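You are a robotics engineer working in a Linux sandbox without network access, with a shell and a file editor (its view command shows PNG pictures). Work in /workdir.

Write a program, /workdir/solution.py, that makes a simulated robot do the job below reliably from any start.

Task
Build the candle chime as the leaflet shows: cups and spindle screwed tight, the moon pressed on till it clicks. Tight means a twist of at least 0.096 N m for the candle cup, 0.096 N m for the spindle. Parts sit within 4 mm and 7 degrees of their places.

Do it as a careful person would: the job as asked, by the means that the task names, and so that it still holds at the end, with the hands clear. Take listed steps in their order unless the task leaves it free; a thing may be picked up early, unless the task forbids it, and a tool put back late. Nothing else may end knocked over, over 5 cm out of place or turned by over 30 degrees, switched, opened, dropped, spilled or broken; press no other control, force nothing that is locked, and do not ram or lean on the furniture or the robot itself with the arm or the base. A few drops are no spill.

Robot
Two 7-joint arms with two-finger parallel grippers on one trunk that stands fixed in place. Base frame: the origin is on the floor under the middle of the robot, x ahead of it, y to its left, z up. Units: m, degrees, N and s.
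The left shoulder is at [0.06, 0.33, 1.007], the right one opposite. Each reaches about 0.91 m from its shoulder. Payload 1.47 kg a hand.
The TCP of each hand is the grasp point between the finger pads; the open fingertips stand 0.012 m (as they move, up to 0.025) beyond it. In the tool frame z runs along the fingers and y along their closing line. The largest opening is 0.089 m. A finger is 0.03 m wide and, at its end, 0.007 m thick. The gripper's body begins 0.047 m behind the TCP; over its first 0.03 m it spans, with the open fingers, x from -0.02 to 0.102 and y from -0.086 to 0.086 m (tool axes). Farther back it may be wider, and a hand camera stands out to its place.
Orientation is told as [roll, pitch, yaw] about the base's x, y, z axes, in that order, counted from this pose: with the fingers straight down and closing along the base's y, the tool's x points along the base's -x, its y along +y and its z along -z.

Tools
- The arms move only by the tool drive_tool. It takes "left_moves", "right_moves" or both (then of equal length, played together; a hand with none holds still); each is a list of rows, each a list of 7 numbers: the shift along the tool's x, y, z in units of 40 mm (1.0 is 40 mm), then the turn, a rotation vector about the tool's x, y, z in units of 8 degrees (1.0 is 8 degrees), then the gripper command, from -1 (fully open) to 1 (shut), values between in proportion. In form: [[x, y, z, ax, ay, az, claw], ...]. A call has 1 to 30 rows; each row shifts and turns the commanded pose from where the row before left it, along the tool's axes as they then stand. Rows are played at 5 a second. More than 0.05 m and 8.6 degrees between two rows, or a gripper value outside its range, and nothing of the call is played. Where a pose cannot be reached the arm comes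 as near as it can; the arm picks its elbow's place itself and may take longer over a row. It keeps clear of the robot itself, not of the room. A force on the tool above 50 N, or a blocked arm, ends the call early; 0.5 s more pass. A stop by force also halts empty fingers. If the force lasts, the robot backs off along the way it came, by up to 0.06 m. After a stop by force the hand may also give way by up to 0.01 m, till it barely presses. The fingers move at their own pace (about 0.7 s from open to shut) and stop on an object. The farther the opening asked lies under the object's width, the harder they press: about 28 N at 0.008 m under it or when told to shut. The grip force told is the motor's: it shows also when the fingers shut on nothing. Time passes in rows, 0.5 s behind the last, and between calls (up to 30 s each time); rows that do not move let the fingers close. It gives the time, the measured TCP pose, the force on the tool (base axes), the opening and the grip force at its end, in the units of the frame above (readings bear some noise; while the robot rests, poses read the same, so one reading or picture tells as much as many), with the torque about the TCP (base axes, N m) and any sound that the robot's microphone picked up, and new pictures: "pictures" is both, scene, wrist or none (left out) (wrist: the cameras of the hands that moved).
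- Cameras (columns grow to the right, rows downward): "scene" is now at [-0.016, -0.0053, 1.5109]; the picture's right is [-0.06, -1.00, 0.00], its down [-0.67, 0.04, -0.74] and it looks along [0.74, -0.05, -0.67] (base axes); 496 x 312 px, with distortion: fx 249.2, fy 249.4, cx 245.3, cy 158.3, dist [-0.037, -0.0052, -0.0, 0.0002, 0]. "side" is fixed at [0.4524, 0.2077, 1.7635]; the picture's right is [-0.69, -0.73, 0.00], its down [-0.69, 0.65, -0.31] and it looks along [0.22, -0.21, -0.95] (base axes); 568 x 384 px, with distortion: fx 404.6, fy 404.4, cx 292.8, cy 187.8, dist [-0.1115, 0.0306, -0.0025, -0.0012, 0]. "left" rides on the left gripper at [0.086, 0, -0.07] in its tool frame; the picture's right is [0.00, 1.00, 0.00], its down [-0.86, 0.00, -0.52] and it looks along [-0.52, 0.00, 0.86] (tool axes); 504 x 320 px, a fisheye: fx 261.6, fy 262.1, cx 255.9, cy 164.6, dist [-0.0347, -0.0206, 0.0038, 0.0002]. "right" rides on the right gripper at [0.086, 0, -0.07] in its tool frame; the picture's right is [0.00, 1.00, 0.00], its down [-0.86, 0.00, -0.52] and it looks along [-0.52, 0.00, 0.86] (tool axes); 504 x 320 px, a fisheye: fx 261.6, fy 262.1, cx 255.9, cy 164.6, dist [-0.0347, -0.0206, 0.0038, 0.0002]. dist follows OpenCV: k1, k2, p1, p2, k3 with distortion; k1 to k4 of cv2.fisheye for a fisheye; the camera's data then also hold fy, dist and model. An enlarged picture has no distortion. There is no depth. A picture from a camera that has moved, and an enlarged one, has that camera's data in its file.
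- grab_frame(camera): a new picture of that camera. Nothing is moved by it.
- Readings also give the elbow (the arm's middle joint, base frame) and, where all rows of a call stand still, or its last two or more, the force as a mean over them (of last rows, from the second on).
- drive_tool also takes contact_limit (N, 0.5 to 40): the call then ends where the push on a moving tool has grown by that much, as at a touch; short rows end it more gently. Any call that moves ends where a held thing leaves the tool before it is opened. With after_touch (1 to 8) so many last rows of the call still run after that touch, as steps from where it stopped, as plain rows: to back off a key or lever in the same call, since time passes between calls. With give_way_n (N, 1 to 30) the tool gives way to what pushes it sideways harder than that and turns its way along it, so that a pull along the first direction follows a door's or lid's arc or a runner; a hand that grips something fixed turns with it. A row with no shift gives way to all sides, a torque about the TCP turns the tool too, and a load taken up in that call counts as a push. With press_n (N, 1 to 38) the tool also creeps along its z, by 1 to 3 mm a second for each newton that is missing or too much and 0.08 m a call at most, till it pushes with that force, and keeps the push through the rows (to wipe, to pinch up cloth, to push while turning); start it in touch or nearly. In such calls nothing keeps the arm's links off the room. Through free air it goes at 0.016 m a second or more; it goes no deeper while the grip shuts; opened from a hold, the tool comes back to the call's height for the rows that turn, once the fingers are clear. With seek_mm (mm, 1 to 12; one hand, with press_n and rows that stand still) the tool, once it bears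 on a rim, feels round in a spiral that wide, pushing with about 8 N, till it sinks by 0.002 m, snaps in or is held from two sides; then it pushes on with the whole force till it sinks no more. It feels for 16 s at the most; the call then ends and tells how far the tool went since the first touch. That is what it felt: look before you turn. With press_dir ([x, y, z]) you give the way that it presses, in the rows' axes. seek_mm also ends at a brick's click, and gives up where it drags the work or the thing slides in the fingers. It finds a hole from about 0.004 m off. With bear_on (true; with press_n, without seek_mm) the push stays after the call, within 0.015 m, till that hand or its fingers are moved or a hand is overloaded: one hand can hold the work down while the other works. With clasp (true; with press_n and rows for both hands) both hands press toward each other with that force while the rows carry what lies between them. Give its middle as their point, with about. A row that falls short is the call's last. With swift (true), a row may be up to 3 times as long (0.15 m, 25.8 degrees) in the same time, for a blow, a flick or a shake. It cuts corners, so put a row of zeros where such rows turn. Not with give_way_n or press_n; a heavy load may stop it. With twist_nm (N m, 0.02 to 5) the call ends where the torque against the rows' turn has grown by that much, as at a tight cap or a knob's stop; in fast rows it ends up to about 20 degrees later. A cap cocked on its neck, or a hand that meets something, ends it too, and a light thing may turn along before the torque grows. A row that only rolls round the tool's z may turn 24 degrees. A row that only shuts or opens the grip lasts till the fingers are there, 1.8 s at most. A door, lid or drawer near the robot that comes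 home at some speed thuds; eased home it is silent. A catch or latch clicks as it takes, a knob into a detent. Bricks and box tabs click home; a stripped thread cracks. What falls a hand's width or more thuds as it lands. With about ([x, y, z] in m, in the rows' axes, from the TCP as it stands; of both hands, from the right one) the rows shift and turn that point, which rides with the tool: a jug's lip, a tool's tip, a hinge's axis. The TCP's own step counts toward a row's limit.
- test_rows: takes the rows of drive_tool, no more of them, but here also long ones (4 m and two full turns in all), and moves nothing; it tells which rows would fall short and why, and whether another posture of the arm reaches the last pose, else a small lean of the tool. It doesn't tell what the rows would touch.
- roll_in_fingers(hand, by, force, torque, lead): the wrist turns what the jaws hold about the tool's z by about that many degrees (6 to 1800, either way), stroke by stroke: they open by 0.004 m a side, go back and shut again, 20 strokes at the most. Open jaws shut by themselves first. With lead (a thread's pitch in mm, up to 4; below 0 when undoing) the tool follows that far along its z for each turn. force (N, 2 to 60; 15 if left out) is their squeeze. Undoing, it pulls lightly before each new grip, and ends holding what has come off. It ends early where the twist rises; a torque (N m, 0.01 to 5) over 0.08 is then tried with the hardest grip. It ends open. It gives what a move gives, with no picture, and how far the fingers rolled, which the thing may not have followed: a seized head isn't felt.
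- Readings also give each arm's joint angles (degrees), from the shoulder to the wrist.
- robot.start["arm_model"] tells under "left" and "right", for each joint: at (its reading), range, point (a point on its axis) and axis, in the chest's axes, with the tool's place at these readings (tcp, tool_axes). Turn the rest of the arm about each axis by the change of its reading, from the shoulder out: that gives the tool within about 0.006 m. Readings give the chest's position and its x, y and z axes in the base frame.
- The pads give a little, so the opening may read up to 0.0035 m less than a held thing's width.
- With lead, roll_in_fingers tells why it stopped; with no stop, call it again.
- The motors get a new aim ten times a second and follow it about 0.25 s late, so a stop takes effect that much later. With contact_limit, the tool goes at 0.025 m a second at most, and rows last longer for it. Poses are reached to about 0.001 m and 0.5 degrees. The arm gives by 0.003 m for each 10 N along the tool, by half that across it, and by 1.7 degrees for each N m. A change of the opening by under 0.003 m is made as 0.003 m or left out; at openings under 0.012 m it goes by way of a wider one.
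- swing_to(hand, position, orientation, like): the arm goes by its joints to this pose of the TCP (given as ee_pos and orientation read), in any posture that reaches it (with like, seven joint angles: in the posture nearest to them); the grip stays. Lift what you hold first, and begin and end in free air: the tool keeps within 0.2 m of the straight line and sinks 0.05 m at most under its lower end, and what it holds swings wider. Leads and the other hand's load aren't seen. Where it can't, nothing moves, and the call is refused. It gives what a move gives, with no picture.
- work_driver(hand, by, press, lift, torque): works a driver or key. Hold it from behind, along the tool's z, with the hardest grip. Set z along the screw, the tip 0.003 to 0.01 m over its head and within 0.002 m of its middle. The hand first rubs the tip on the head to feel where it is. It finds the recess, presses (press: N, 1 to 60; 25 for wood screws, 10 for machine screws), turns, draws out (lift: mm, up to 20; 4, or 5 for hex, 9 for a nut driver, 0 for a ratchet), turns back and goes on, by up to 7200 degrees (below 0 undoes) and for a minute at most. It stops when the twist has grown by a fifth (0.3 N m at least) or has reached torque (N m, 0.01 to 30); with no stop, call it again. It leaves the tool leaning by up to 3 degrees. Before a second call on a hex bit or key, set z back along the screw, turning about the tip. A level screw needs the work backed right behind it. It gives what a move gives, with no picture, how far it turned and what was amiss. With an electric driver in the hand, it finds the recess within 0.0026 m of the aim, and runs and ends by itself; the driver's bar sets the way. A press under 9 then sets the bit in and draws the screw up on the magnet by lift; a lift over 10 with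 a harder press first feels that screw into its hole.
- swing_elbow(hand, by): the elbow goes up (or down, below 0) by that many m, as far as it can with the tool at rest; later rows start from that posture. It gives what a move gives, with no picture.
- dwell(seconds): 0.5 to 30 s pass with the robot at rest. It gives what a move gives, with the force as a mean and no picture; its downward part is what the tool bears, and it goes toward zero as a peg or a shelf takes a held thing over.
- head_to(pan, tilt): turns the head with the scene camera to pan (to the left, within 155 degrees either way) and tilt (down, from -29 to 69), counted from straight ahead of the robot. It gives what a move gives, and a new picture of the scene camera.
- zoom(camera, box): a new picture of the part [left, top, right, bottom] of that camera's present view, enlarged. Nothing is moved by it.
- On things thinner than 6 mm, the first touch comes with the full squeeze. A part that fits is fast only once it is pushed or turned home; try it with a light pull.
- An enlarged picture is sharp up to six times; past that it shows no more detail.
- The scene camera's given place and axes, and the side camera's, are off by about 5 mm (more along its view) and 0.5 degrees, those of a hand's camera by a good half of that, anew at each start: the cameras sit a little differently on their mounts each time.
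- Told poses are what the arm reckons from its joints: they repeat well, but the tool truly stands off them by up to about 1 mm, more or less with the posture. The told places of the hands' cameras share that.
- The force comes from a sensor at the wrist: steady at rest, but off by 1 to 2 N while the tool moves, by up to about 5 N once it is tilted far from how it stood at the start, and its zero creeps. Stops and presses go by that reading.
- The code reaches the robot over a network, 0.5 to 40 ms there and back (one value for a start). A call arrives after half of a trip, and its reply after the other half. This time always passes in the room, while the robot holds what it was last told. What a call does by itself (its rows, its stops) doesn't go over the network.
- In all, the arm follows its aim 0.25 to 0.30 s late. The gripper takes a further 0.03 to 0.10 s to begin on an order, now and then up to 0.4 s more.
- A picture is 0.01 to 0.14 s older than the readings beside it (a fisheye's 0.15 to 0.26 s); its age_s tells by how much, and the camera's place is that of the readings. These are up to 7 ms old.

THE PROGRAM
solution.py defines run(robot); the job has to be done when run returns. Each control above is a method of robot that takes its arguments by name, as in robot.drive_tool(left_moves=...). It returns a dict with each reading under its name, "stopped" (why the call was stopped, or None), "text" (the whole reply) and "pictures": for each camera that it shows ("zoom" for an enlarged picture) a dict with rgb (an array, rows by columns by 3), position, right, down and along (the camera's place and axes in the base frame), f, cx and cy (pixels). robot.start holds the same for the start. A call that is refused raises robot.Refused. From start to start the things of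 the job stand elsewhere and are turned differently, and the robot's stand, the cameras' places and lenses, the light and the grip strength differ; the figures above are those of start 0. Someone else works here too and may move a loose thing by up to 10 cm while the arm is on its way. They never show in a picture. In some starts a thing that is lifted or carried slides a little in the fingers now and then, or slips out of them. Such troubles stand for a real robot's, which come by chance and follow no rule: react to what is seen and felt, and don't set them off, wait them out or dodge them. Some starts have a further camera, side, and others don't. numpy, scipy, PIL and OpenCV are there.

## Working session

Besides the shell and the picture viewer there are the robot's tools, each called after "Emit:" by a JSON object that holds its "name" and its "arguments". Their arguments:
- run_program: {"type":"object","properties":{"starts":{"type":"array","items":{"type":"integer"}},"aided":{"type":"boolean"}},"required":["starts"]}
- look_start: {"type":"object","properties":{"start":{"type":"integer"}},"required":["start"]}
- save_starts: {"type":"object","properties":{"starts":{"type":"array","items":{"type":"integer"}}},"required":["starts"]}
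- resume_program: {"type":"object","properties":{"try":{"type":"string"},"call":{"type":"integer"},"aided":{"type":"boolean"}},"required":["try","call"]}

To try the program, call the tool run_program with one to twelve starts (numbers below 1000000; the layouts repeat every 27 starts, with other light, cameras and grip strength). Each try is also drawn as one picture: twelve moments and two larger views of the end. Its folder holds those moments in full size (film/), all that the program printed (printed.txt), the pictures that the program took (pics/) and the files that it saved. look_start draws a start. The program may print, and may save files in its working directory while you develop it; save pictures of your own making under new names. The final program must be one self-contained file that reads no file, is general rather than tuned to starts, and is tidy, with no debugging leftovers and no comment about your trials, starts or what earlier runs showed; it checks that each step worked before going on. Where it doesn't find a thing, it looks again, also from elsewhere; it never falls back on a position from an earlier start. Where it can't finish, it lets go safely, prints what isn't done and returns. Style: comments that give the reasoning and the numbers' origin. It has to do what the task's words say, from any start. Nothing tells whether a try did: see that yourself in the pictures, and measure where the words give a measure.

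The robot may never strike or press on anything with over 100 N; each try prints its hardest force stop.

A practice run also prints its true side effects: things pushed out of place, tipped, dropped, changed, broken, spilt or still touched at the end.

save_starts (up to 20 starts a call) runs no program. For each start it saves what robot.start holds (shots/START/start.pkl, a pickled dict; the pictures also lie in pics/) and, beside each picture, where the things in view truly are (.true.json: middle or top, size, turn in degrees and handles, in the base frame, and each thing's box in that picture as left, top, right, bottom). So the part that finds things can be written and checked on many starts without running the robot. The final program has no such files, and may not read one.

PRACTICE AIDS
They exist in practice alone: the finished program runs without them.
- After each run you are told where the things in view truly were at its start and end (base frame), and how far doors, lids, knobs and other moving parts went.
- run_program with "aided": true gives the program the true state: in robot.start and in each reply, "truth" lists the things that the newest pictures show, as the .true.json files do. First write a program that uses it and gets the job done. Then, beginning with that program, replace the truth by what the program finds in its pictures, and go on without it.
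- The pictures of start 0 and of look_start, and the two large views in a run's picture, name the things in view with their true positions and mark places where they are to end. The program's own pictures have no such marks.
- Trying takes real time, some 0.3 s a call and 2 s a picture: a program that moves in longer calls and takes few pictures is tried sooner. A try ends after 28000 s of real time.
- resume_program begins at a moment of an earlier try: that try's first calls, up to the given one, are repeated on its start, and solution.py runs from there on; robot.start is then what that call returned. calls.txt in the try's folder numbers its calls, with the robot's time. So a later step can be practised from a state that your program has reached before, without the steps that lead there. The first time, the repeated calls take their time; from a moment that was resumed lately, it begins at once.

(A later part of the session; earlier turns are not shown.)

```bash
cd /workdir; cat src/f_plan.py
```

```text
# ------------------------------------------------------------------ planning

HOVER = 15 * MM         # over the top of a seat, while the part's place in the fingers is still unsure


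@dataclass
class Plan:
    """How one arm holds a part along a path."""
    arm: Arm
    grip: Grip
    centre: np.ndarray      # of where the pads bear, in the part's frame
    hold: np.ndarray        # the tool's pose in the part's frame
    opening: float          # mm, to reach round the part and to let go of it
    path: np.ndarray        # the part's poses, from where it is taken to where it is let go
    cost: float

    @property
    def tools(self):
        """The tool's poses along the path, and stood off from both its ends."""
        tools = self.path @ self.hold
        return np.concatenate([tools, tools[[0, -1]] @ move(z=-STAND_OFF)])


def shortfall(value, least, wanted, weight=1):
    """A cost: 0 from the wanted value up, the weight at the least, and steep and forbidding below that."""
    short = np.maximum(wanted - value, 0) / (wanted - least)
    return np.where(short > 1, FORBIDDEN * np.minimum(short, 8), weight * short ** 2)


def plan_hold(arm, kind, grip, leans, path_of, space, rival=None):
    """The best way for the arm to hold the part by this grip, leaned within a range, along one of the paths.

    path_of(rows of three numbers from 0 to 1) gives stacks of the part's poses and a cost for each.
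    The rival, a Space in the part's frame, is the other hand while that holds the part too.
    """
    points, skin, tip = grip.points(kind.mesh), thinned(kind.mesh.skin, kind.mesh.radius / 20 + MM), fingertip(grip.width) * MM
    backs = move(z=-STAND_OFF * np.array([0.25, 0.6, 1]))

    def decode(rows):
        heading, lean, x, z, pad_x, pad_z, margin = rows.T[:7]
        heading = 180 * (abs(heading) > 90) if grip.flat else heading
        hold = move(x, 0, z) @ tool_axes(heading, lean) @ move(-pad_x, 0, -pad_z)
        # The pads are 30 by 37 mm; their outer 1.5 mm are not counted on. The length that they bear on steadies the part.
        x, _, z = np.moveaxis(apply(inverse(hold), points), -1, 0)
        bears = np.clip(np.min([15 * MM - abs(x), tip - z, z - tip + 37 * MM], 0) / (1.5 * MM) - 0.5, 0, 1) + 1e-9
        centre = bears @ points / bears.sum(1, keepdims=True)
        steady = np.sqrt(12 * dot(bears, length(points - centre[:, None]) ** 2) / (bears.sum(1) + 0.5))
        return centre, steady, hold, grip.width + 2 * margin, *path_of(rows[:, 7:])

    def cost(rows, bar):
        centre, steady, hold, opening, path, total = decode(rows)
        whole = length(np.ptp(points, axis=0))
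        total = total + shortfall(steady, min(5 * MM, 0.35 * whole), min(22 * MM, 0.9 * whole), 2)
        # Friction alone bears the weight's torque about the closing line.
        lever = dot(np.cross(UP, (path @ hold[:, None])[:, 0, :3, 1]), (path[:, 0, :3, :3] @ (kind.mesh.middle * UP - centre)[..., None])[..., 0])
        total += (lever / 0.02) ** 2 + shortfall(rows[:, 6], 2, 7, 0.7) + 0.3 * (rows[:, 1] / 60) ** 2

        tools = path @ hold[:, None]
        total += 0.3 * (apart(tools, arm.home)[1] / 120).mean(1) ** 2
        ends = tools[:, [0, -1]]
        tools = np.concatenate([tools, (ends[:, :, None] @ backs).reshape(len(rows), -1, 4, 4)], 1)
        total += shortfall(-arm.strain(tools).max(1), -0.9, 0, 2)

        # The dearer checks come last, and only for what may still win. The part itself: it must not stand out
        # of the gripped width near the pads, and must pass the open fingers.
        checks = [lambda i: shortfall(gaps(hold[i], hand_boxes(grip.width + 5), skin).min(1), 1.2 * MM, 2.3 * MM),
                  *(lambda i, back=back: shortfall(gaps(hold[i] @ back, hand_boxes(opening[i]), skin).min(1), MM, 2 * MM, 0.3) for back in backs),
                  *(lambda i, k=k: shortfall(space.clearance(arm, ends[i, k], grip.width), MM, 5 * MM, 0.5) for k in (0, 1)),
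                  *(lambda i, k=k: shortfall(space.clearance(arm, tools[i, k], opening[i]), MM, 6 * MM, 0.5) for k in range(tools.shape[1]))]
        if rival:
            checks[1:1] = [lambda i, back=back, width=width: shortfall((gaps(hold[i] @ back, hand_boxes(width[i]), rival.points)
                                                                        - rival.radii).min(1), MM, 6 * MM)
                           for back, width in ((np.eye(4), 0 * opening + grip.width), (np.eye(4), opening), (backs[1], opening))]
        for check in checks:
            i = total < min(bar, np.sort(total)[:100][-1] + FORBIDDEN)
            total[i] += check(i) if i.any() else 0
            total[~i] += FORBIDDEN
        return total

    (x_low, _, z_low), (x_high, _, z_high) = points.min(0), points.max(0)
    rows, value = search(cost, (-180, leans[0], x_low, z_low, -14 * MM, tip - 30 * MM, 2.5, 0, 0, 0),
                         (180, leans[1], x_high, z_high, 14 * MM, tip, 8, 1, 1, 1), first=2000, batch=200, rounds=12)
    centre, _, hold, opening, path, _ = decode(rows[None])
    return Plan(arm, grip, centre[0], hold[0], max(opening[0], 13), path[0], value)


def best_plan(arms, thing, grips, path_of, space, rival=None):
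    """The best plan of any arm, grip and lean, likeliest first; None if none is allowed."""
    best = None
    arms = sorted(arms, key=lambda arm: length(thing.middle - arm.shoulder))
    for leans, grip, arm in itertools.product(((-10, 40), (40, 95), (-75, -10)), grips, arms):
        plan = plan_hold(arm, thing.kind, grip, leans, path_of, space, rival)
        if plan.cost < (best.cost if best else FORBIDDEN):
            best = plan
        if best and best.cost < 1.5:
            break
    return best


def lifting(thing):
    """The path that lifts the thing out of where it is."""
    start = thing.pose
    path = pose(np.outer((0, 0.5, 1), start[:3, 2] if thing.sunk else UP) * (thing.sunk * MM + HOVER)) @ start
    return lambda u: (np.repeat(path[None], len(u), 0), np.zeros(len(u)))


def lowering(seat):
    """Paths that lower a part into the seat, turned in any way that looks the same."""
    kind, period = seat.kind, seat.kind.period

    def path_of(u):
        spins = 360 * u[:, 0] - 180
        if 0 < period < 360:
            spins = period * np.floor(spins / period)
        # A part that has no such way may go on turned all the same, at the price of turning it right later.
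        price = np.minimum(abs(spins) / 5, 1 + abs(spins) / 180) * (period == 360)
        # Where the hand can't follow it all the way, a part may be let go a little early; it then slides home.
        early = u[:, 1] * min(0.3 * kind.depth, 6) * (not kind.short)
        heights = np.stack([kind.depth + HOVER / MM + 0 * early, (kind.depth + kind.short) / 2 + early, kind.short + early], 1)
        return seat.home @ turn(z=spins[:, None]) @ move(z=heights * MM), price + early / 4
    return path_of


def carrying(thing, seat):
    """Paths that lift the thing and lower it into the seat."""
    def path_of(u):
        (up, _), (down, cost) = lifting(thing)(u), lowering(seat)(u)
        return np.concatenate([up, down], 1), cost
    return path_of


def twisting(thing, degrees):
    """Paths that turn the thing about its axis: by the degrees, or by as much of them as the arm can in one stroke."""
    def path_of(u):
        sweep = np.sign(degrees) * np.minimum(abs(degrees), 30 + 130 * u[:, 0])
        return thing.pose @ turn(z=np.outer(sweep, np.linspace(0, 1, 7))), 4 - 4 * abs(sweep) / min(abs(degrees), 160)
    return path_of


def ease(arm, tools, opening, space, wanted):
    """What it costs the arm to be at each tool pose, and stood off from it, with the wanted gap to everything."""
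    total = 0.3 * (apart(tools, arm.home)[1] / 120) ** 2
    for T in (tools, tools @ move(z=-STAND_OFF)):
        total += shortfall(-arm.strain(T), -0.9, 0, 2)
        i = total < 3 * FORBIDDEN
        total[i] += shortfall(space.clearance(arm, T[i], opening, laden=False), wanted / 4, wanted)
    return total


def rival_of(plan):
    """The hand of a plan, shut, open and on its way back, in the part's frame."""
    hands = [(plan.hold @ move(z=-back), hand_boxes(width))
             for back, width in ((0, plan.grip.width), (0, plan.opening), (0.02, plan.opening))]
    return Space(None, filling(hands, 3 * MM), [plan.centre])


def meeting(plans, kind, middle, space):
    """Where in the air, over the table near its middle, two hands can both hold the part; None if nowhere."""
    def part(rows):
        return pose(rows[:, :3]) @ turn(*rows[:, 3:].T) @ pose(-kind.mesh.middle)

    def cost(rows, _):
        # Low, so that a slip is no long fall; and each arm on its own side, so that the forearms don't cross.
        total = 3 * (rows[:, 2] - middle[2]) + shortfall(space.room(rows[:, :3]) - kind.mesh.radius, 0.01, 0.04)
        spread = sum(np.sign(plan.arm.shoulder[1]) * plan.arm.links(part(rows) @ plan.hold)[1][:, 1] for plan in plans)
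        total += shortfall(spread, 0.2, 0.4)
        return total + sum(ease(plan.arm, part(rows) @ plan.hold, plan.opening, space, 0.03) for plan in plans)

    rows, value = search(cost, np.r_[middle + (-0.13, -0.3, 0.08), -180, -90, -180],
                         np.r_[middle + (0.05, 0.3, 0.35), 180, 90, 180], first=5000, rounds=14)
    return part(rows[None])[0] if value < FORBIDDEN else None
```

```bash
cd /workdir; cat src/g_job.py
```

```text
# ----------------------------------------------------------------------- job

TRIES = 5               # of each step
GIVE = 0.15 * MM        # how far the arm gives sideways for each newton
TIGHT = 0.16            # N m: the 0.096 that is asked, and three times the torque reading's noise
SNUG = 0.09             # N m: well over that noise, and what the fingers can still give on a thin shaft
PITCH = 1 * MM
HARDEST_PRESS = 34      # N: a push fit takes 30 at the most


class Seat(Thing):
    """A part as it sits on its parent; the place is given in the parent's frame (mm)."""

    def __init__(self, kind, parent, x=0, y=0, z=0, turned_by=0):
        self.parent, self.place, self.tried = parent, move(x * MM, y * MM, z * MM) @ turn(z=turned_by), False
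        super().__init__(kind, [*parent.links, Link(self.place)])

    @property
    def home(self):
        return self.parent.pose @ self.place

    @property
    def height(self):
        """How far it is short of home."""
        return (inverse(self.home) @ self.pose)[2, 3]

    @property
    def spun(self):
        return bearing((inverse(self.home) @ self.pose)[:3, 0])

    def set(self, height, spun=0):
        self.links[-1].nominal, self.links[-1].correction = self.place @ move(z=height) @ turn(z=spun), np.zeros(6)


class Job(World):

    # ---- looking

    def picture(self, arm, thing, margin=0.01):
        return self.shoot(arm, around(thing.middle, thing.mesh.radius + margin))

    def look_at(self, arm, thing, down=35, margin=0.01):
        """A close picture of the thing, from so many degrees off straight down."""
        def wish(T, eye):
            return ((angle(eye - thing.middle, UP) - down) / 15) ** 2 + 15 * length(eye - thing.middle)

        space = self.space([thing.middle], arm)
        self.travel(arm, self.viewpoint(arm, thing.middle, space, wish, near=thing.mesh.radius + 3 * MM))
        return self.picture(arm, thing, margin)

    def refind(self, thing, views):
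        """Corrects a loose thing's pose by close pictures."""
        others = [other for other in self.things if other is not thing]
        share = locate(thing, views, slack(thing, 4), others)
        note(self.robot, 'refind', thing.kind.name, round(share, 2), thing.middle / MM, 'tilt', round(angle(thing.pose[:3, 2], UP), 1), views=views, things=[thing])
        if share < SEEN:
            self.loose.remove(thing)
            self.refuted.append(thing)
            raise Trouble(f"the {thing.kind.name} is no longer where it was seen")

    def measure(self, top, views, holder=None):
        """Corrects the poses of a built part and of all that it stands on, and of the holder's load, by close pictures.

        The first view's hand counts as standing where it is told, so that the result is good for that hand's moves.
        """
        stack = [thing for thing in [self.base, *self.built] if top and thing.links[-1] in top.links]
        others = [thing for thing in self.things if thing not in stack]
        leeways = {thing.links[-1]: leeway((side, side, 0.5), (tilt, tilt, spun))
                   for thing in stack[1:] for side, tilt, spun in [thing.kind.play]}
        leeways[self.base.links[0]] = leeway((2, 2, 0.5), (0.1, 0.1, 1))
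        leeways.update({view.links[0]: 1.5 * POSE_ERROR for view in views[1:]})
        held = [holder.load] if holder else []
        for load in held:
            load.links[0] = next(view for view in views if holder.camera.mount in view.links).links[0]
            # The pads hold it in their middle and along their plane; it can slide and turn in that plane.
            for mm, degrees in ((3, 8), (15, 30)):
                slips = {load.links[1]: leeway((mm, 0.3, mm), (1, degrees, 1)),
                         load.links[2]: leeway(0, (0, 0, degrees / 2 * bool(load.kind.period)))}
                blur = scan(load, views, slips, self.things)
                if adjust(held, views, slips, 1.5 * blur, self.things)[0][0] > 0.5:
                    break
            leeways.update(slips)
        shares = np.array(adjust(stack + held, views, leeways, 8, others))
        self.base.links[0].accept()
        note(self.robot, 'measure', {t.kind.name[:6]: (round(float(s), 2), int(n)) for t, (s, n) in zip(stack + held, shares)}, 'base', self.base.pose[:3, 3] / MM, round(bearing(self.base.pose[:3, 0]), 1), *[('held', (l.links[1].correction / leeway(1, 1)).round(1), round(l.links[2].correction[5] / DEG, 1)) for l in held], 'obs', [(v.links[0].correction[:3] / MM).round(1) for v in views[1:]], views=views, things=stack + held)
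        if stack and shares[:len(stack)].prod(1).sum() <= SEEN * shares[:len(stack), 1].sum():
            raise Trouble(f"the {top.kind.name} is no longer where it was seen")
        if held and shares[-1, 0] < SEEN:
            raise Trouble(f"the {held[0].kind.name} is not seen between the fingers")

    def occupant(self, seat, views):
        """The part that the pictures show in the seat, home or part of the way; None if they show none."""
        self.measure(seat.parent, views)
        others = [thing for thing in self.things if thing is not seat]
        best, most = None, SEEN
        for height in (seat.height, *np.arange(0, seat.kind.depth + 4, 6) * MM):
            thing = Thing(seat.kind, [Link(seat.pose @ move(z=height - seat.height))])
            share = locate(thing, views, slack(thing, 4), others)
            if share > most:
                best, most = thing, share
            if most > 0.5:
                break
        off = inverse(seat.home) @ (best or seat).pose
        note(self.robot, 'check', seat.kind.name, round(most, 2), off[:3, 3] / MM, rotvec(off) / DEG, views=views, things=[best or seat])
        return best

    @staticmethod
    def sits(thing, seat, short):
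        """Whether the thing is in the seat, or at most so many mm short of it; within three quarters of the task's bounds."""
        if thing is None:
            return False
        off = inverse(seat.home) @ thing.pose
        x, y, z = (apply(off, thing.mesh.middle[None] * UP)[0] - thing.mesh.middle * UP) / MM
        return np.hypot(x, y) < 3 and -3 < z < short + 2 and angle(off[:3, 2], UP) < 5

    def glance(self, arm, seat):
        """The seat's occupant, seen from where the hands are."""
        return self.occupant(seat, [self.picture(each, seat, 0.015) for each in (arm, self.other(arm))])

    def inspect(self, seat):
        """The seat's occupant, seen from two new places."""
        return self.occupant(seat, [self.look_at(arm, seat, RANDOM.uniform(45, 75), 0.03) for arm in self.arms])

    # ---- gripping

    def plan(self, thing, path_of, grips=None, arms=None, rival=None):
        ends = path_of(np.full((1, 3), 0.5))[0][0, [0, -1]]
        space = self.space(apply(ends, thing.mesh.middle[None])[:, 0], without=[thing])
        plan = best_plan(arms or self.arms, thing, grips or thing.kind.grips, path_of, space, rival)
        note(self.robot, 'plan', thing.kind.name, plan=plan)
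        return plan

    def plans_for(self, thing, seat):
        """One plan that takes the thing to the seat; else two, with a meeting in the air between them; else none."""
        direct = self.plan(thing, carrying(thing, seat))
        if direct and direct.cost < 6:
            return [direct]
        for grip, arm in itertools.product(thing.kind.grips, self.nearest_first(thing)):
            giver = self.plan(thing, lifting(thing), [grip], [arm])
            taker = giver and self.plan(thing, lowering(seat), arms=[self.other(arm)], rival=rival_of(giver))
            if taker and (direct is None or max(giver.cost, taker.cost) + 2 < direct.cost):
                middle = self.tray.pose[:3, 3]
                place = meeting([giver, taker], thing.kind, middle, self.space([middle + 0.2 * UP], without=[thing]))
                if place is not None:
                    giver.path, taker.path = np.r_[giver.path, place[None]], np.r_[place[None], taker.path]
                    return [giver, taker]
        return [direct] if direct else []

    def nearest_first(self, thing):
        return sorted(self.arms, key=lambda arm: length(thing.middle - arm.shoulder))

    def make_way(self, arm, tools, opening):
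        """Sends the other hand home if it is near where this one is to go."""
        other = self.other(arm)
        space = Space(None, filling(other.bodies(other.aim, other.width)), tools[:1, :3, 3])
        if space.clearance(arm, tools, opening).min() < 0.04:
            self.go_home(other)

    def stand_off(self, plan, thing):
        """Goes to where the open fingers point at the thing, and gives the hand's picture of it."""
        if not self.other(plan.arm).load:
            self.make_way(plan.arm, plan.tools, plan.opening)
        plan.arm.set_fingers(plan.opening)
        self.travel(plan.arm, thing.pose @ plan.hold @ move(z=-STAND_OFF))
        return self.picture(plan.arm, thing)

    def pick(self, thing, seat):
        """Picks the thing up for the seat, and gives the plans; none if there is no grip for that."""
        views = []
        if not thing.sunk:
            views.append(self.look_at(self.nearest_first(thing)[0], thing))
            self.refind(thing, views)
        for _ in range(3):
            plans = self.plans_for(thing, seat)
            if not plans:
                return plans
            plan, arm = plans[0], plans[0].arm
            views.insert(0, self.stand_off(plan, thing))
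            self.refind(thing, views)
            if length(thing.skin - apply(plan.path[0], thing.mesh.skin)).max() < 3 * MM:
                break
        # Should the grip fail, it is not known where the thing is.
        self.loose.remove(thing)
        arm.reach(plan, thing)
        arm.squeeze()
        arm.carry(thing.kind)
        arm.slide(pose(plan.path[2, :3, 3] - plan.path[0, :3, 3]) @ arm.aim, 6 * MM)
        return plans

    def hand_over(self, giver, taker):
        """Passes the part from one hand to the other."""
        load = giver.arm.load
        self.make_way(giver.arm, giver.tools, giver.opening)
        self.travel(giver.arm, giver.path[-1] @ giver.hold)
        load.links[0] = Link(giver.arm.told)
        self.measure(None, [self.stand_off(taker, load), self.picture(giver.arm, load)], giver.arm)
        self.measure(None, [self.stand_off(taker, load), self.picture(giver.arm, load)], giver.arm)
        taker.arm.reach(taker, load)
        taker.arm.squeeze()
        giver.arm.withdraw()
        taker.arm.carry(load.kind)

    def fetch(self, seat):
        """Gets a part for the seat into a hand that can bring it there, and gives that hand's plan."""
        # Out of a row the nearest comes first: the far seats are served first, and they need the most lean.
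        things = sorted((thing for thing in self.loose if thing.kind is seat.kind),
                        key=lambda thing: thing.middle[0] if thing.sunk else length(thing.middle - seat.middle))
        if not things:
            raise Trouble(f"no {seat.kind.name} is to be seen")
        for thing in things:
            plans = self.pick(thing, seat)
            if len(plans) == 2:
                self.hand_over(*plans)
            if plans:
                return plans[-1]
        raise Trouble(f"no hand can get at a {seat.kind.name}")

    def set_down(self, arm):
        """Lays the load on a free place of the mat."""
        kind, hold, opening = arm.load.kind, inverse(arm.in_hand), arm.plan.opening
        ways = np.array([T for T, _ in rests(kind)][bool(kind.holder):])
        self.go_home(self.other(arm))
        space = self.space([self.tray.pose[:3, 3]], arm)

        def part(rows):
            x, y, fall, yaw, way = rows.T
            return self.tray.pose @ move(x, y, fall) @ turn(z=yaw) @ ways[np.minimum(way, len(ways) - 1).astype(int)]

        def cost(rows, _):
            T = part(rows)
            room = np.min([space.room(point) for point in apply(T, kind.mesh.skin[::len(kind.mesh.skin) // 30]).swapaxes(0, 1)], 0)
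            return (rows[:, 2] / (4 * MM) + np.floor(rows[:, 4]) + shortfall(room, 5 * MM, 35 * MM, 3)
                    + ease(arm, T @ hold, opening, space, 5 * MM))

        x, y = TRAY_HALF - 0.04
        goal = part(search(cost, (-x, -y, 0, -180, 0), (x, y, 0.08, 180, len(ways)), first=3000)[0][None])[0] @ hold
        self.travel(arm, move(z=2 * HOVER) @ goal, rest=0)
        arm.slide(goal, 3 * MM, contact_limit=3)
        arm.withdraw()

    def free_hands(self):
        for arm in sorted(self.arms, key=lambda arm: bool(arm.load)):
            if arm.load:
                self.set_down(arm)
            elif arm.plan:
                arm.withdraw()

    # ---- joining

    def watch(self, plan, target):
        """Puts the other hand's camera where it sees the target from the side, across the working camera's line of sight."""
        arm, other = plan.arm, self.other(plan.arm)
        tools = plan.tools[[-5, -3, -1]]    # over the seat, in it, and drawn back
        sight = unit((tools[0] @ arm.camera.pose)[:3, 3] - target)

        def wish(T, eye):
            return 3 * dot(unit(eye - target), sight) ** 2 + ((angle(eye - target, UP) - 62) / 18) ** 2 + 12 * length(eye - target)

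        space = self.space([target], other, extra=[filling(arm.bodies(T, plan.opening)[:2]) for T in tools])
        self.travel(other, self.viewpoint(other, target, space, wish, near=0.022), rest=0)

    def insert(self, plan, seat):
        """Brings the held part over its seat, lines it up by both cameras, lowers it and lets go."""
        arm, kind = plan.arm, seat.kind
        end = inverse(seat.home) @ plan.path[-1]
        spun, last, mouth = bearing(end[:3, 0]), end[2, 3], kind.depth * MM
        joint = (seat.home @ move(z=mouth))[:3, 3]

        def tool(height):
            return seat.home @ turn(z=spun) @ move(z=height) @ inverse(arm.in_hand)

        def height():
            return (inverse(seat.home) @ arm.told @ arm.in_hand)[2, 3]

        def measure():
            points = np.concatenate([around(joint, 0.03), apply(arm.told @ arm.in_hand, kind.mesh.skin[::10])])
            self.measure(seat.parent, [self.shoot(each, points) for each in (arm, self.other(arm))], arm)

        def lower():
            """Slowly where it meets its seat and where it gets home, since a stop comes 0.3 s late."""
            free, aside, stalls = arm.feel(joint)[0], np.zeros(3), 0
            bottom = last - 1.5 * MM * (last < (kind.short + 0.5) * MM)
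            for goal, step in ((max(mouth - 5 * MM, bottom), MM), (last + 4 * MM, 3 * MM), (bottom, MM)):
                while height() > goal + MM and not arm.slide(pose(aside) @ tool(goal), step, contact_limit=3):
                    if height() < last + 1.5 * MM:
                        return True
                    # A chamfer pushes it toward the middle; the arm follows by as much as it has given.
                    force = arm.feel(joint)[0] - free
                    note(self.robot, 'stall', round(height() / MM, 1), force)
                    aside, stalls = aside + force * GIVE * (1, 1, 0), stalls + 1
                    if stalls > 4:
                        return False
            return True

        self.watch(plan, joint + 5 * MM * UP)
        self.travel(arm, tool(mouth + HOVER))
        seat.tried = True
        seat.set(kind.short * MM, spun * (kind.period == 360))
        for _ in range(3):
            measure()
            arm.slide(tool(mouth + 3 * MM), 4 * MM, rest=SETTLE)
            measure()
            if lower():
                note(self.robot, 'seated', round(height() / MM, 1), round(last / MM, 1))
                return arm.withdraw()
            arm.slide(move(z=mouth + HOVER - height()) @ arm.aim, 3 * MM, rest=SETTLE)
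        raise Trouble(f"the {kind.name} does not go into its seat")

    def fit(self, seat):
        """Fetches a part and puts it into the seat. After a slip it may have fallen in, wholly or in part."""
        kind = seat.kind
        thing = self.inspect(seat) if seat.tried else None
        if not self.sits(thing, seat, kind.short):
            seat.tried = False
            if thing:
                thing.sunk = kind.depth
                self.loose.append(thing)
            self.survey()
            plan = self.fetch(seat)
            self.insert(plan, seat)
            if not self.sits(self.glance(plan.arm, seat), seat, kind.short):
                raise Trouble(f"the {kind.name} is not seen in its seat")
        self.built.append(seat)

    def grasp(self, seat, degrees, grips=None):
        """Puts a hand's fingers round a built part so that they can turn it that way; gives the hand and how far it can."""
        self.survey()
        plan = self.plan(seat, twisting(seat, degrees), grips)
        if plan is None:
            raise Trouble(f"no hand can turn the {seat.kind.name}")
        self.measure(seat, [self.stand_off(plan, seat)])
        plan.arm.reach(plan, seat)
        return plan.arm, bearing((inverse(plan.path[0]) @ plan.path[-1])[:3, 0])

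    def screw(self, seat):
        """Screws the part down by its widest grip; a long thread first by whichever grip allows the longest strokes."""
        kind = seat.kind
        if seat.height > 4 * PITCH:
            self.strokes(seat, kind.grips, SNUG)[0].withdraw()
        arm, tight = self.strokes(seat, kind.grips[:1], TIGHT)
        if tight and seat.parent is not self.base:
            # The twist has taken the column to the end of its play of about 7 degrees: back to the middle.
            arm.play([seat.pose @ turn(z=4) @ inverse(seat.pose) @ arm.aim], rest=1)
        arm.withdraw()
        thing = self.glance(arm, seat)
        if not (tight and self.sits(thing, seat, 0)):
            thing = self.inspect(seat)
        if not (tight and self.sits(thing, seat, 0)):
            seat.set((inverse(seat.home) @ (thing or seat).pose)[2, 3])
            raise Trouble(f"the {kind.name} is not screwed home")

    def strokes(self, seat, grips, enough):
        """Turns the part clockwise, stroke by stroke, till the twist is enough; gives the hand and whether it got so."""
        arm, sweep = self.grasp(seat, -1000, grips)
        sweep, hold, axis = abs(sweep), arm.plan.hold, seat.pose[:3, 3]

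        def turned():
            return -bearing((inverse(seat.pose) @ arm.aim @ inverse(hold))[:3, 0])

        def arc(end):
            """From where the tool is to that angle. It follows the thread, and presses on it by up to 1 N."""
            angles = np.linspace(turned(), end, int(abs(end - turned()) / ROW[1]) + 2)[1:]
            return seat.pose @ turn(z=-angles) @ move(z=-(PITCH / 360 + 0.3 * MM / sweep) * angles) @ hold

        free = np.mean([arm.feel(axis)[1] for _ in range(2)], 0)
        for _ in range(int(360 * (seat.height / PITCH + 1.5) / sweep) + 1):
            arm.aim, twists = arm.told, []
            arm.squeeze(arc(sweep), twist_nm=SNUG)
            # Where the twist has stopped the stroke, it goes on in small steps, each felt at rest.
            for _ in range(int(sweep)):
                if turned() > sweep - 2:
                    break
                twists.append((arm.feel(axis, arc(turned() + 2.5))[1] - free)[2])
                note(self.robot, 'twist', round(turned()), round(twists[-1], 3))
                if twists[-1] > enough:
                    seat.set(0)
                    return arm, True
                if len(twists) >= 3 and max(twists[-3:]) < SNUG / 2:
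                    arm.play(arc(sweep), twist_nm=SNUG)
                    twists = []
            note(self.robot, 'stroke', round(turned()), 'z', round((inverse(seat.home) @ arm.told @ inverse(hold))[2, 3] / MM, 1))
            seat.links[-1].nominal = seat.links[-1].nominal @ move(z=-np.clip(seat.height, 0, PITCH * sweep / 360))
            arm.set_fingers(arm.plan.opening, arc(0))
        return arm, False

    def align(self, seat, spun=0):
        """Turns a part that sits loose on the spindle till it points as on the leaflet."""
        for _ in range(6):
            degrees = wrap(spun - seat.spun)
            if abs(degrees) < 3:
                return
            arm, sweep = self.grasp(seat, degrees)
            angles = np.linspace(0, sweep, int(abs(sweep) / 5) + 2)[1:]
            arm.squeeze(seat.pose @ turn(z=angles) @ arm.plan.hold, rest=1)
            seat.set(seat.height, bearing((inverse(seat.home) @ arm.told @ inverse(arm.plan.hold))[:3, 0]))
            arm.withdraw()
            self.measure(seat, [self.picture(arm, seat)])
        raise Trouble(f"the {seat.kind.name} does not turn into place")

    def press(self, seat):
        """Presses the moon down till it clicks, with the side of the shut fingers: that is level, so it pushes straight."""
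        self.survey()
        space = self.space([seat.middle], without=[seat])
        top = np.ptp(seat.mesh.skin[:, 2])

        def tool(headings, height):
            return pose((seat.home @ move(z=top + height))[:3, 3] + 15 * MM * UP) @ tool_axes(headings, 90) @ move(z=-8 * MM)

        # Across the crescent, lest its edge get between the fingers.
        headings = np.arange(-120, 120, 3.0)
        along = 4 * np.cos((headings - bearing(seat.pose[:3, 0])) * DEG) ** 8
        costs = np.array([ease(arm, tool(headings, 0), 0, space, 10 * MM) + along for arm in self.arms])
        if costs.min() >= FORBIDDEN:
            raise Trouble(f"no hand can press the {seat.kind.name}")
        arm, heading = self.arms[costs.min(1).argmin()], headings[costs.min(0).argmin()]
        over = tool(heading, seat.height + HOVER)
        self.make_way(arm, np.array([over, over @ move(z=-STAND_OFF)]), 0)
        arm.set_fingers(0)
        self.travel(arm, over @ move(z=-STAND_OFF))
        self.measure(seat, [self.picture(arm, seat, 0.04)])
        arm.slide(tool(heading, seat.height + HOVER), 10 * MM)
        free = arm.feel(seat.middle)[0]
        arm.slide(tool(heading, -2 * MM), 2 * MM, contact_limit=3)
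        heard = "click" in arm.reading["text"]
        # The arm gives 1 mm for about 7 N, so 15 steps are more than the catch and the hardest press take.
        for _ in range(15):
            force = (arm.feel(seat.middle, [move(z=-0.5 * MM) @ arm.aim, move(z=-MM) @ arm.aim])[0] - free)
            note(self.robot, 'press', arm.told[:3, 3] / MM, force, arm.reading['text'].count('click'))
            heard |= "click" in arm.reading["text"]
            if heard or force[2] > HARDEST_PRESS:
                break
        arm.slide(move(z=HOVER) @ arm.aim, 3 * MM)
        arm.slide(arm.aim @ move(z=-STAND_OFF), 10 * MM, rest=SETTLE)
        if not heard:
            raise Trouble(f"the {seat.kind.name} does not click")
        seat.set(0, seat.spun)
        self.glance(arm, seat)

    # ---- the whole

    def prepare(self):
        for arm in self.arms:
            arm.slide(move(z=max(0, arm.home[2, 3] - arm.aim[2, 3])) @ arm.aim)
            arm.swing_home()
        self.calibrate()
        self.survey()

    def steps(self):
        """The leaflet's steps in its order. Heights are those of each seat over its parent's underside."""
        cups = [Seat(CUP, self.base, x, y, 8) for x, y in STUDS]
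        column = Seat(COLUMN, self.base, z=8)
        bar, spindle = Seat(BAR, column, z=119.6, turned_by=90), Seat(SPINDLE, column, z=124.1)
        # The carrier first points an arm at the robot: turned as on the leaflet, its far eye is out of reach.
        carrier, moon = Seat(CARRIER, spindle, z=72, turned_by=-150), Seat(MOON, spindle, z=112, turned_by=90)
        strikers = [Seat(STRIKER, carrier, 78 * np.cos(eye * DEG), 78 * np.sin(eye * DEG), -53) for eye in EYES]
        return [*((step, cup) for cup in cups for step in (self.fit, self.screw)),
                (self.fit, column), (self.fit, bar), (self.fit, spindle), (self.screw, spindle),
                *((self.fit, Seat(CANDLE, cup, z=13)) for cup in cups),
                *((self.fit, Seat(BELL, bar, x, z=6.8)) for x in (-52, 52)),
                (self.fit, carrier), *((self.fit, striker) for striker in strikers), (self.align, carrier, 60),
                (self.fit, Seat(VANE, spindle, z=88)), (self.fit, moon), (self.align, moon), (self.press, moon)]

    def persist(self, step, *arguments):
        """Does the step; after trouble, frees the hands, looks at the table anew and does it again."""
        for tries in range(1, TRIES + 1):
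            try:
                self.free_hands()
                return step(*arguments)
            except (Trouble, self.robot.Refused) as trouble:
                self.surveyed = False
                note(self.robot, 'TROUBLE', trouble)
                if tries == TRIES:
                    raise
                print(f"{trouble}: trying again")
```

```bash
cd /workdir; cat dev.py sub.py p4.py d6.py
```

```text
# ================================================================ DEV HARNESS
import pickle, time as _time, os as _os, sys as _sys
np.set_printoptions(precision=2, suppress=True, linewidth=170)
_G = globals()
def _names():
    d = {}
    for k, v in _G.items():
        if isinstance(v, (Kind, Mesh)): d[id(v)] = k
        if isinstance(v, Kind):
            d[id(v.mesh)] = k + '.mesh'
            if v.holder: d[id(v.holder)] = k + '.holder'
    return d
def save(path, obj):
    names = _names()
    class P(pickle.Pickler):
        def persistent_id(self, o):
            if hasattr(type(o), 'IS_ROBOT'): return 'ROBOT'
            if isinstance(o, type) and _G.get(o.__name__) is o: return o.__name__
            return names.get(id(o))
        def reducer_override(self, o):
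            if isinstance(o, View):
                return _G['View'], (dict(rgb=o.rgb, f=o.f, cx=o.centre[0], cy=o.centre[1]), o.links, o.screens, o.palette)
            return NotImplemented
    with open(path, 'wb') as f: P(f).dump(obj)
def load(path, robot=None):
    class U(pickle.Unpickler):
        def persistent_load(self, n):
            if n == 'View': return lambda a, b, c, d=None: View(a, b, c, d)
            return robot if n == 'ROBOT' else eval(n, _G)
    with open(path, 'rb') as f: return U(f).load()
class Spy:
    """Counts calls, keeps the last reply and the truth."""
    IS_ROBOT = True
    def __init__(s, robot): s.r, s.start, s.Refused, s.n, s.t, s.truth, s.log = robot, robot.start, robot.Refused, 0, 0, [], open('log.txt', 'w', 1)
    def __getattr__(s, name):
        f = getattr(s.r, name)
        def call(**k):
            out = f(**k); s.n += 1; s.t = out.get('t', s.t); s.truth = out.get('truth') or s.truth
            h = 'left' if 'left_moves' in k else 'right' if 'right_moves' in k else None
            if h:
                known = ('left', 'right', 't:', 'chest', 'head', 'stopped', 'truth')
                extra = ' '.join(x for x in out['text'].split('\n') if not x.startswith(known))
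                print(s.n, 't', out['t'], h[0], len(k[h + '_moves']), {a: b for a, b in k.items() if 'moves' not in a} or '', 'p', out[h + '_ee_pos'], 'F', out.get(h + '_mean force', out[h + '_force']),
                      'T', out[h + '_torque'], 'w', out[h + '_width'], 'j', np.round(out[h + '_joint angles']).astype(int).tolist(), (out['stopped'] or '')[:150], extra[:200], file=s.log)
            else: print(s.n, name, k, *([out['t'], np.round(out[k['hand'] + '_joint angles']).astype(int).tolist(), out[k['hand'] + '_ee_pos'], out['stopped'] or ''] if 'hand' in k else []), file=s.log)
            return out
        return call
JOB = None
def note(robot, *a, views=None, things=None, plan=None):
    if plan:
        p = plan; T = p.path[[0, -1]] @ p.hold
        a += (p.arm.name, 'w', p.grip.width, 'cost %.1f lean %.0f' % (p.cost, np.arctan2(p.hold[2, 0], -p.hold[2, 2]) / DEG), 'head', wrap(bearing(T[:, :3, 1]) + 90).round(), 'centre', (p.centre / MM).round(1), 'op %.0f' % p.opening)
    print('##', *a, file=robot.log if robot else None)
    if a[0] == 'TROUBLE': print('call', robot.n, end=' ')
    if views and robot:
        others = [t for t in JOB.things if t not in things]
        sheet('v%04d_%s.jpg' % (robot.n, a[0]), [draw(v, things, others) for v in views], len(views))
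        save('m%04d.pk' % robot.n, (JOB, views, things))
def draw(view, things, around=(), scale=1):
    im = cv2.resize(view.rgb, None, fx=scale, fy=scale, interpolation=cv2.INTER_CUBIC).copy()
    sc = view.screens_of([*things, *around])
    for t in things:
        p = view.outline(t.mesh, t.pose, sc, 300)
        for u, v in (view.pixels(apply(t.pose, t.mesh.points[p])) + .5) * scale - .5:
            cv2.circle(im, (int(round(u)), int(round(v))), 0, (255, 0, 0), -1)
    return im
def sheet(path, ims, cols):
    from PIL import Image
    h, w = max(i.shape[0] for i in ims), max(i.shape[1] for i in ims)
    o = Image.new('RGB', (w * cols, h * -(-len(ims) // cols)))
    for k, i in enumerate(ims): o.paste(Image.fromarray(i), (w * (k % cols), h * (k // cols)))
    o.save(path, quality=92)
STOP_AFTER, SKIP = 99, ()
def dev_run(robot, checkpoint=None):
    import traceback
    global JOB
    robot, wall = Spy(robot), _time.time()
    try:
        if checkpoint:
            job, steps = load(checkpoint, robot); robot.n = int(checkpoint[:-3].rsplit('_', 1)[1]); JOB = job
        else:
            JOB = job = Job(robot); job.persist(job.prepare)
            steps = [(s[0].__name__, *s[1:]) for s in job.steps() if s[1].kind not in SKIP][:STOP_AFTER]
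        while steps:
            note(robot, '========', steps[0][0], steps[0][1].kind.name, 't', robot.t, 'wall', round(_time.time() - wall)); save('c%02d_%d.pk' % (len(steps), robot.n), (job, steps))
            job.persist(getattr(job, steps[0][0]), *steps[0][1:]); steps.pop(0)
        for arm in job.arms: job.go_home(arm)
    except Exception: print(traceback.format_exc()[-700:])
    print('built', len(JOB.built), 't', robot.t, 'calls', robot.n, 'wall', round(_time.time() - wall))
def sub(p, *pairs):
    s=open(p).read()
    for a,b in pairs:
        assert s.count(a)==1, (p, a, s.count(a))
        s=s.replace(a,b)
    open(p,'w').write(s)
def between(p, a, b, new):
    s=open(p).read(); i=s.index(a); j=s.index(b,i) if b else len(s)
    open(p,'w').write(s[:i]+new+s[j:])
from prog import *
import sys,time,os
KINDS=[k for k in os.environ.get('K','').split(',') if k]
def world(f):
    w=load(f+'/world.pk'); w.__class__=Job; w.surveyed=True; w.refuted=[]
    for a in w.arms: a.plan=None
    for t in w.things: t.sunk=t.kind.sunk if getattr(t,'stand',None) else 0
    return w
if __name__=='__main__':
  for f in sys.argv[1:]:
    w=world(f); print(f)
    for step,s,*_ in w.steps():
        if step!=w.fit: continue
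        t=min((t for t in w.loose if t.kind is s.kind),key=lambda t:t.middle[0] if t.sunk else length(t.middle-s.middle))
        if s.kind.name in KINDS and (s.kind is not CUP or t.pose[2,2]<.9):
            t0=time.time(); print(s.kind.name,(t.middle/MM).round(),'axis',t.pose[:3,2])
            ps=w.plans_for(t,s); print('  =>',len(ps),'%.0fs'%(time.time()-t0), *([(ps[0].path[-1][:3,3]/MM).round(),[(ps[0].path[-1]@p.hold)[:3,2] for p in ps]] if len(ps)==2 else []),flush=True)
        w.loose.remove(t); w.built.append(s)
from prog import *
import glob,time,sys
for f in sys.argv[1:]:
    w,views,tr=load(f+'/survey.pk'); t0=time.time(); w.stands=[]
    for c,vs in zip((w.head,*[a.camera for a in w.arms]),(views[:3],views[3:5],views[5:])):
        c.palette={}
        for v in vs: v.palette=c.palette
    w.find_tray(views); w.take_stock(views)
    out=''
    for t in w.loose:
        nm={'cup':'cup','bell':'dome','candle':'chime candle','striker':'striker','column':'column','bell bar':'bar','vane wheel':'vane'}.get(t.kind.name)
        err=min([length((t.middle-x['centre'])[:2]) for x in tr if nm and nm in x['name']]+[1])/MM
        out+=' %s%s %.2f'%(t.kind.name[:4],'H' if t.stand else '',t.score)+(' t%d'%a if (a:=angle(t.pose[:3,2],UP))>4 else '')+(' e%d'%err if err>2 and nm else '')+(' y%d'%wrap(bearing(t.pose[:3,0]),180) if t.kind is STRIKER else '')+(' (%d %d)'%tuple(t.middle[:2]/MM) if t.kind is MOON else '')+','
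    print(f[5:],round(time.time()-t0),'s',len(w.loose),[round(s.score,2) for s in w.stands[:2]],'clutter',len(w.clutter)//4,(abs(w.clutter[:,1]-w.tray.pose[1,3])<.42).sum()//4,out,flush=True)
    save(f+'/world.pk',w)
```

```bash
cd /workdir; cat d7.py d6b.py | head -60; ls runs; ls runs/016_start39 | head -20
```

```text
from prog import *
w0,views,tr=load('runs/016_start39/survey.pk'); w=load('runs/016_start39/world.pk')
p=np.array([.515,-.252,.75])
for v in views: print(v.rgb.shape, round(v.f/length(p-v.eye)*MM,2), v.shows(v.pixels(p)))
for c,vs in zip((w.head,*[a.camera for a in w.arms]),(views[:3],views[3:5],views[5:])):
    for v in vs: v.palette=c.palette
w0.head.mount.correction=w.head.mount.correction
for v in views: v.update(); v.explain(v.screens)
ims=[]
for rest,_ in rests(CUP):
  for yaw in (-90,90):
    t=Thing(CUP,[Link(move(.512,-.252,.74)@turn(z=yaw)@rest)])
    sh=locate(t,views,slack(t,8)); print(t.middle/MM,t.pose[:3,2],round(sh,2),likeness(CUP,t.pose[None],views,around=[]))
    from v10 import crop
    vs=[v for v in views if v.shows(v.pixels(p))]
    ims.append([crop(v,[t],p,.035,200) for v in (vs[0],vs[-2])])
sheet('o.png',[i[0] for i in ims]+[i[1] for i in ims],6)
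from prog_bg import *
import glob,time,sys
for f in sys.argv[1:]:
    w,views,tr=load(f+'/survey.pk'); t0=time.time(); w.stands=[]
    for c,vs in zip((w.head,*[a.camera for a in w.arms]),(views[:3],views[3:5],views[5:])):
        c.palette={}
        for v in vs: v.palette=c.palette
    w.find_tray(views); w.take_stock(views)
    out=''
    for t in w.loose:
        nm={'cup':'cup','bell':'dome','candle':'chime candle','striker':'striker','column':'column','bell bar':'bar','vane wheel':'vane'}.get(t.kind.name)
        err=min([length((t.middle-x['centre'])[:2]) for x in tr if nm and nm in x['name']]+[1])/MM
        out+=' %s%s %.2f'%(t.kind.name[:4],'H' if t.stand else '',t.score)+(' t%d'%a if (a:=angle(t.pose[:3,2],UP))>4 else '')+(' e%d'%err if err>2 and nm else '')+(' y%d'%wrap(bearing(t.pose[:3,0]),180) if t.kind is STRIKER else '')+(' (%d %d)'%tuple(t.middle[:2]/MM) if t.kind is MOON else '')+','
    print(f[5:],round(time.time()-t0),'s',len(w.loose),[round(s.score,2) for s in w.stands[:2]],'clutter',len(w.clutter)//4,(abs(w.clutter[:,1]-w.tray.pose[1,3])<.42).sum()//4,out,flush=True)
    save(f+'/world.pk',w)
002_start0
003_start0
004_start1
004_start2
004_start3
004_start4
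004_start5
004_start6
005_start10
005_start11
005_start12
005_start13
005_start7
005_start8
005_start9
006_start0
007_start0
008_start0
009_start0
010_start0
011_start0
012_start0
013_start0
014_start0
015_start1
015_start12
015_start3
015_start9
016_start27
016_start28
016_start29
016_start31
016_start32
016_start33
016_start34
016_start35
016_start36
016_start38
016_start39
016_start40
017_start54
017_start55
017_start59
017_start63
018_start0
019_start0
020_start0
021_start0
021_start1
021_start2
021_start8
022_start0
022_start1
022_start2
022_start8
calls.txt
film
film.png
log.txt
pics
printed.txt
solution.py
survey.pk
world.pk
```

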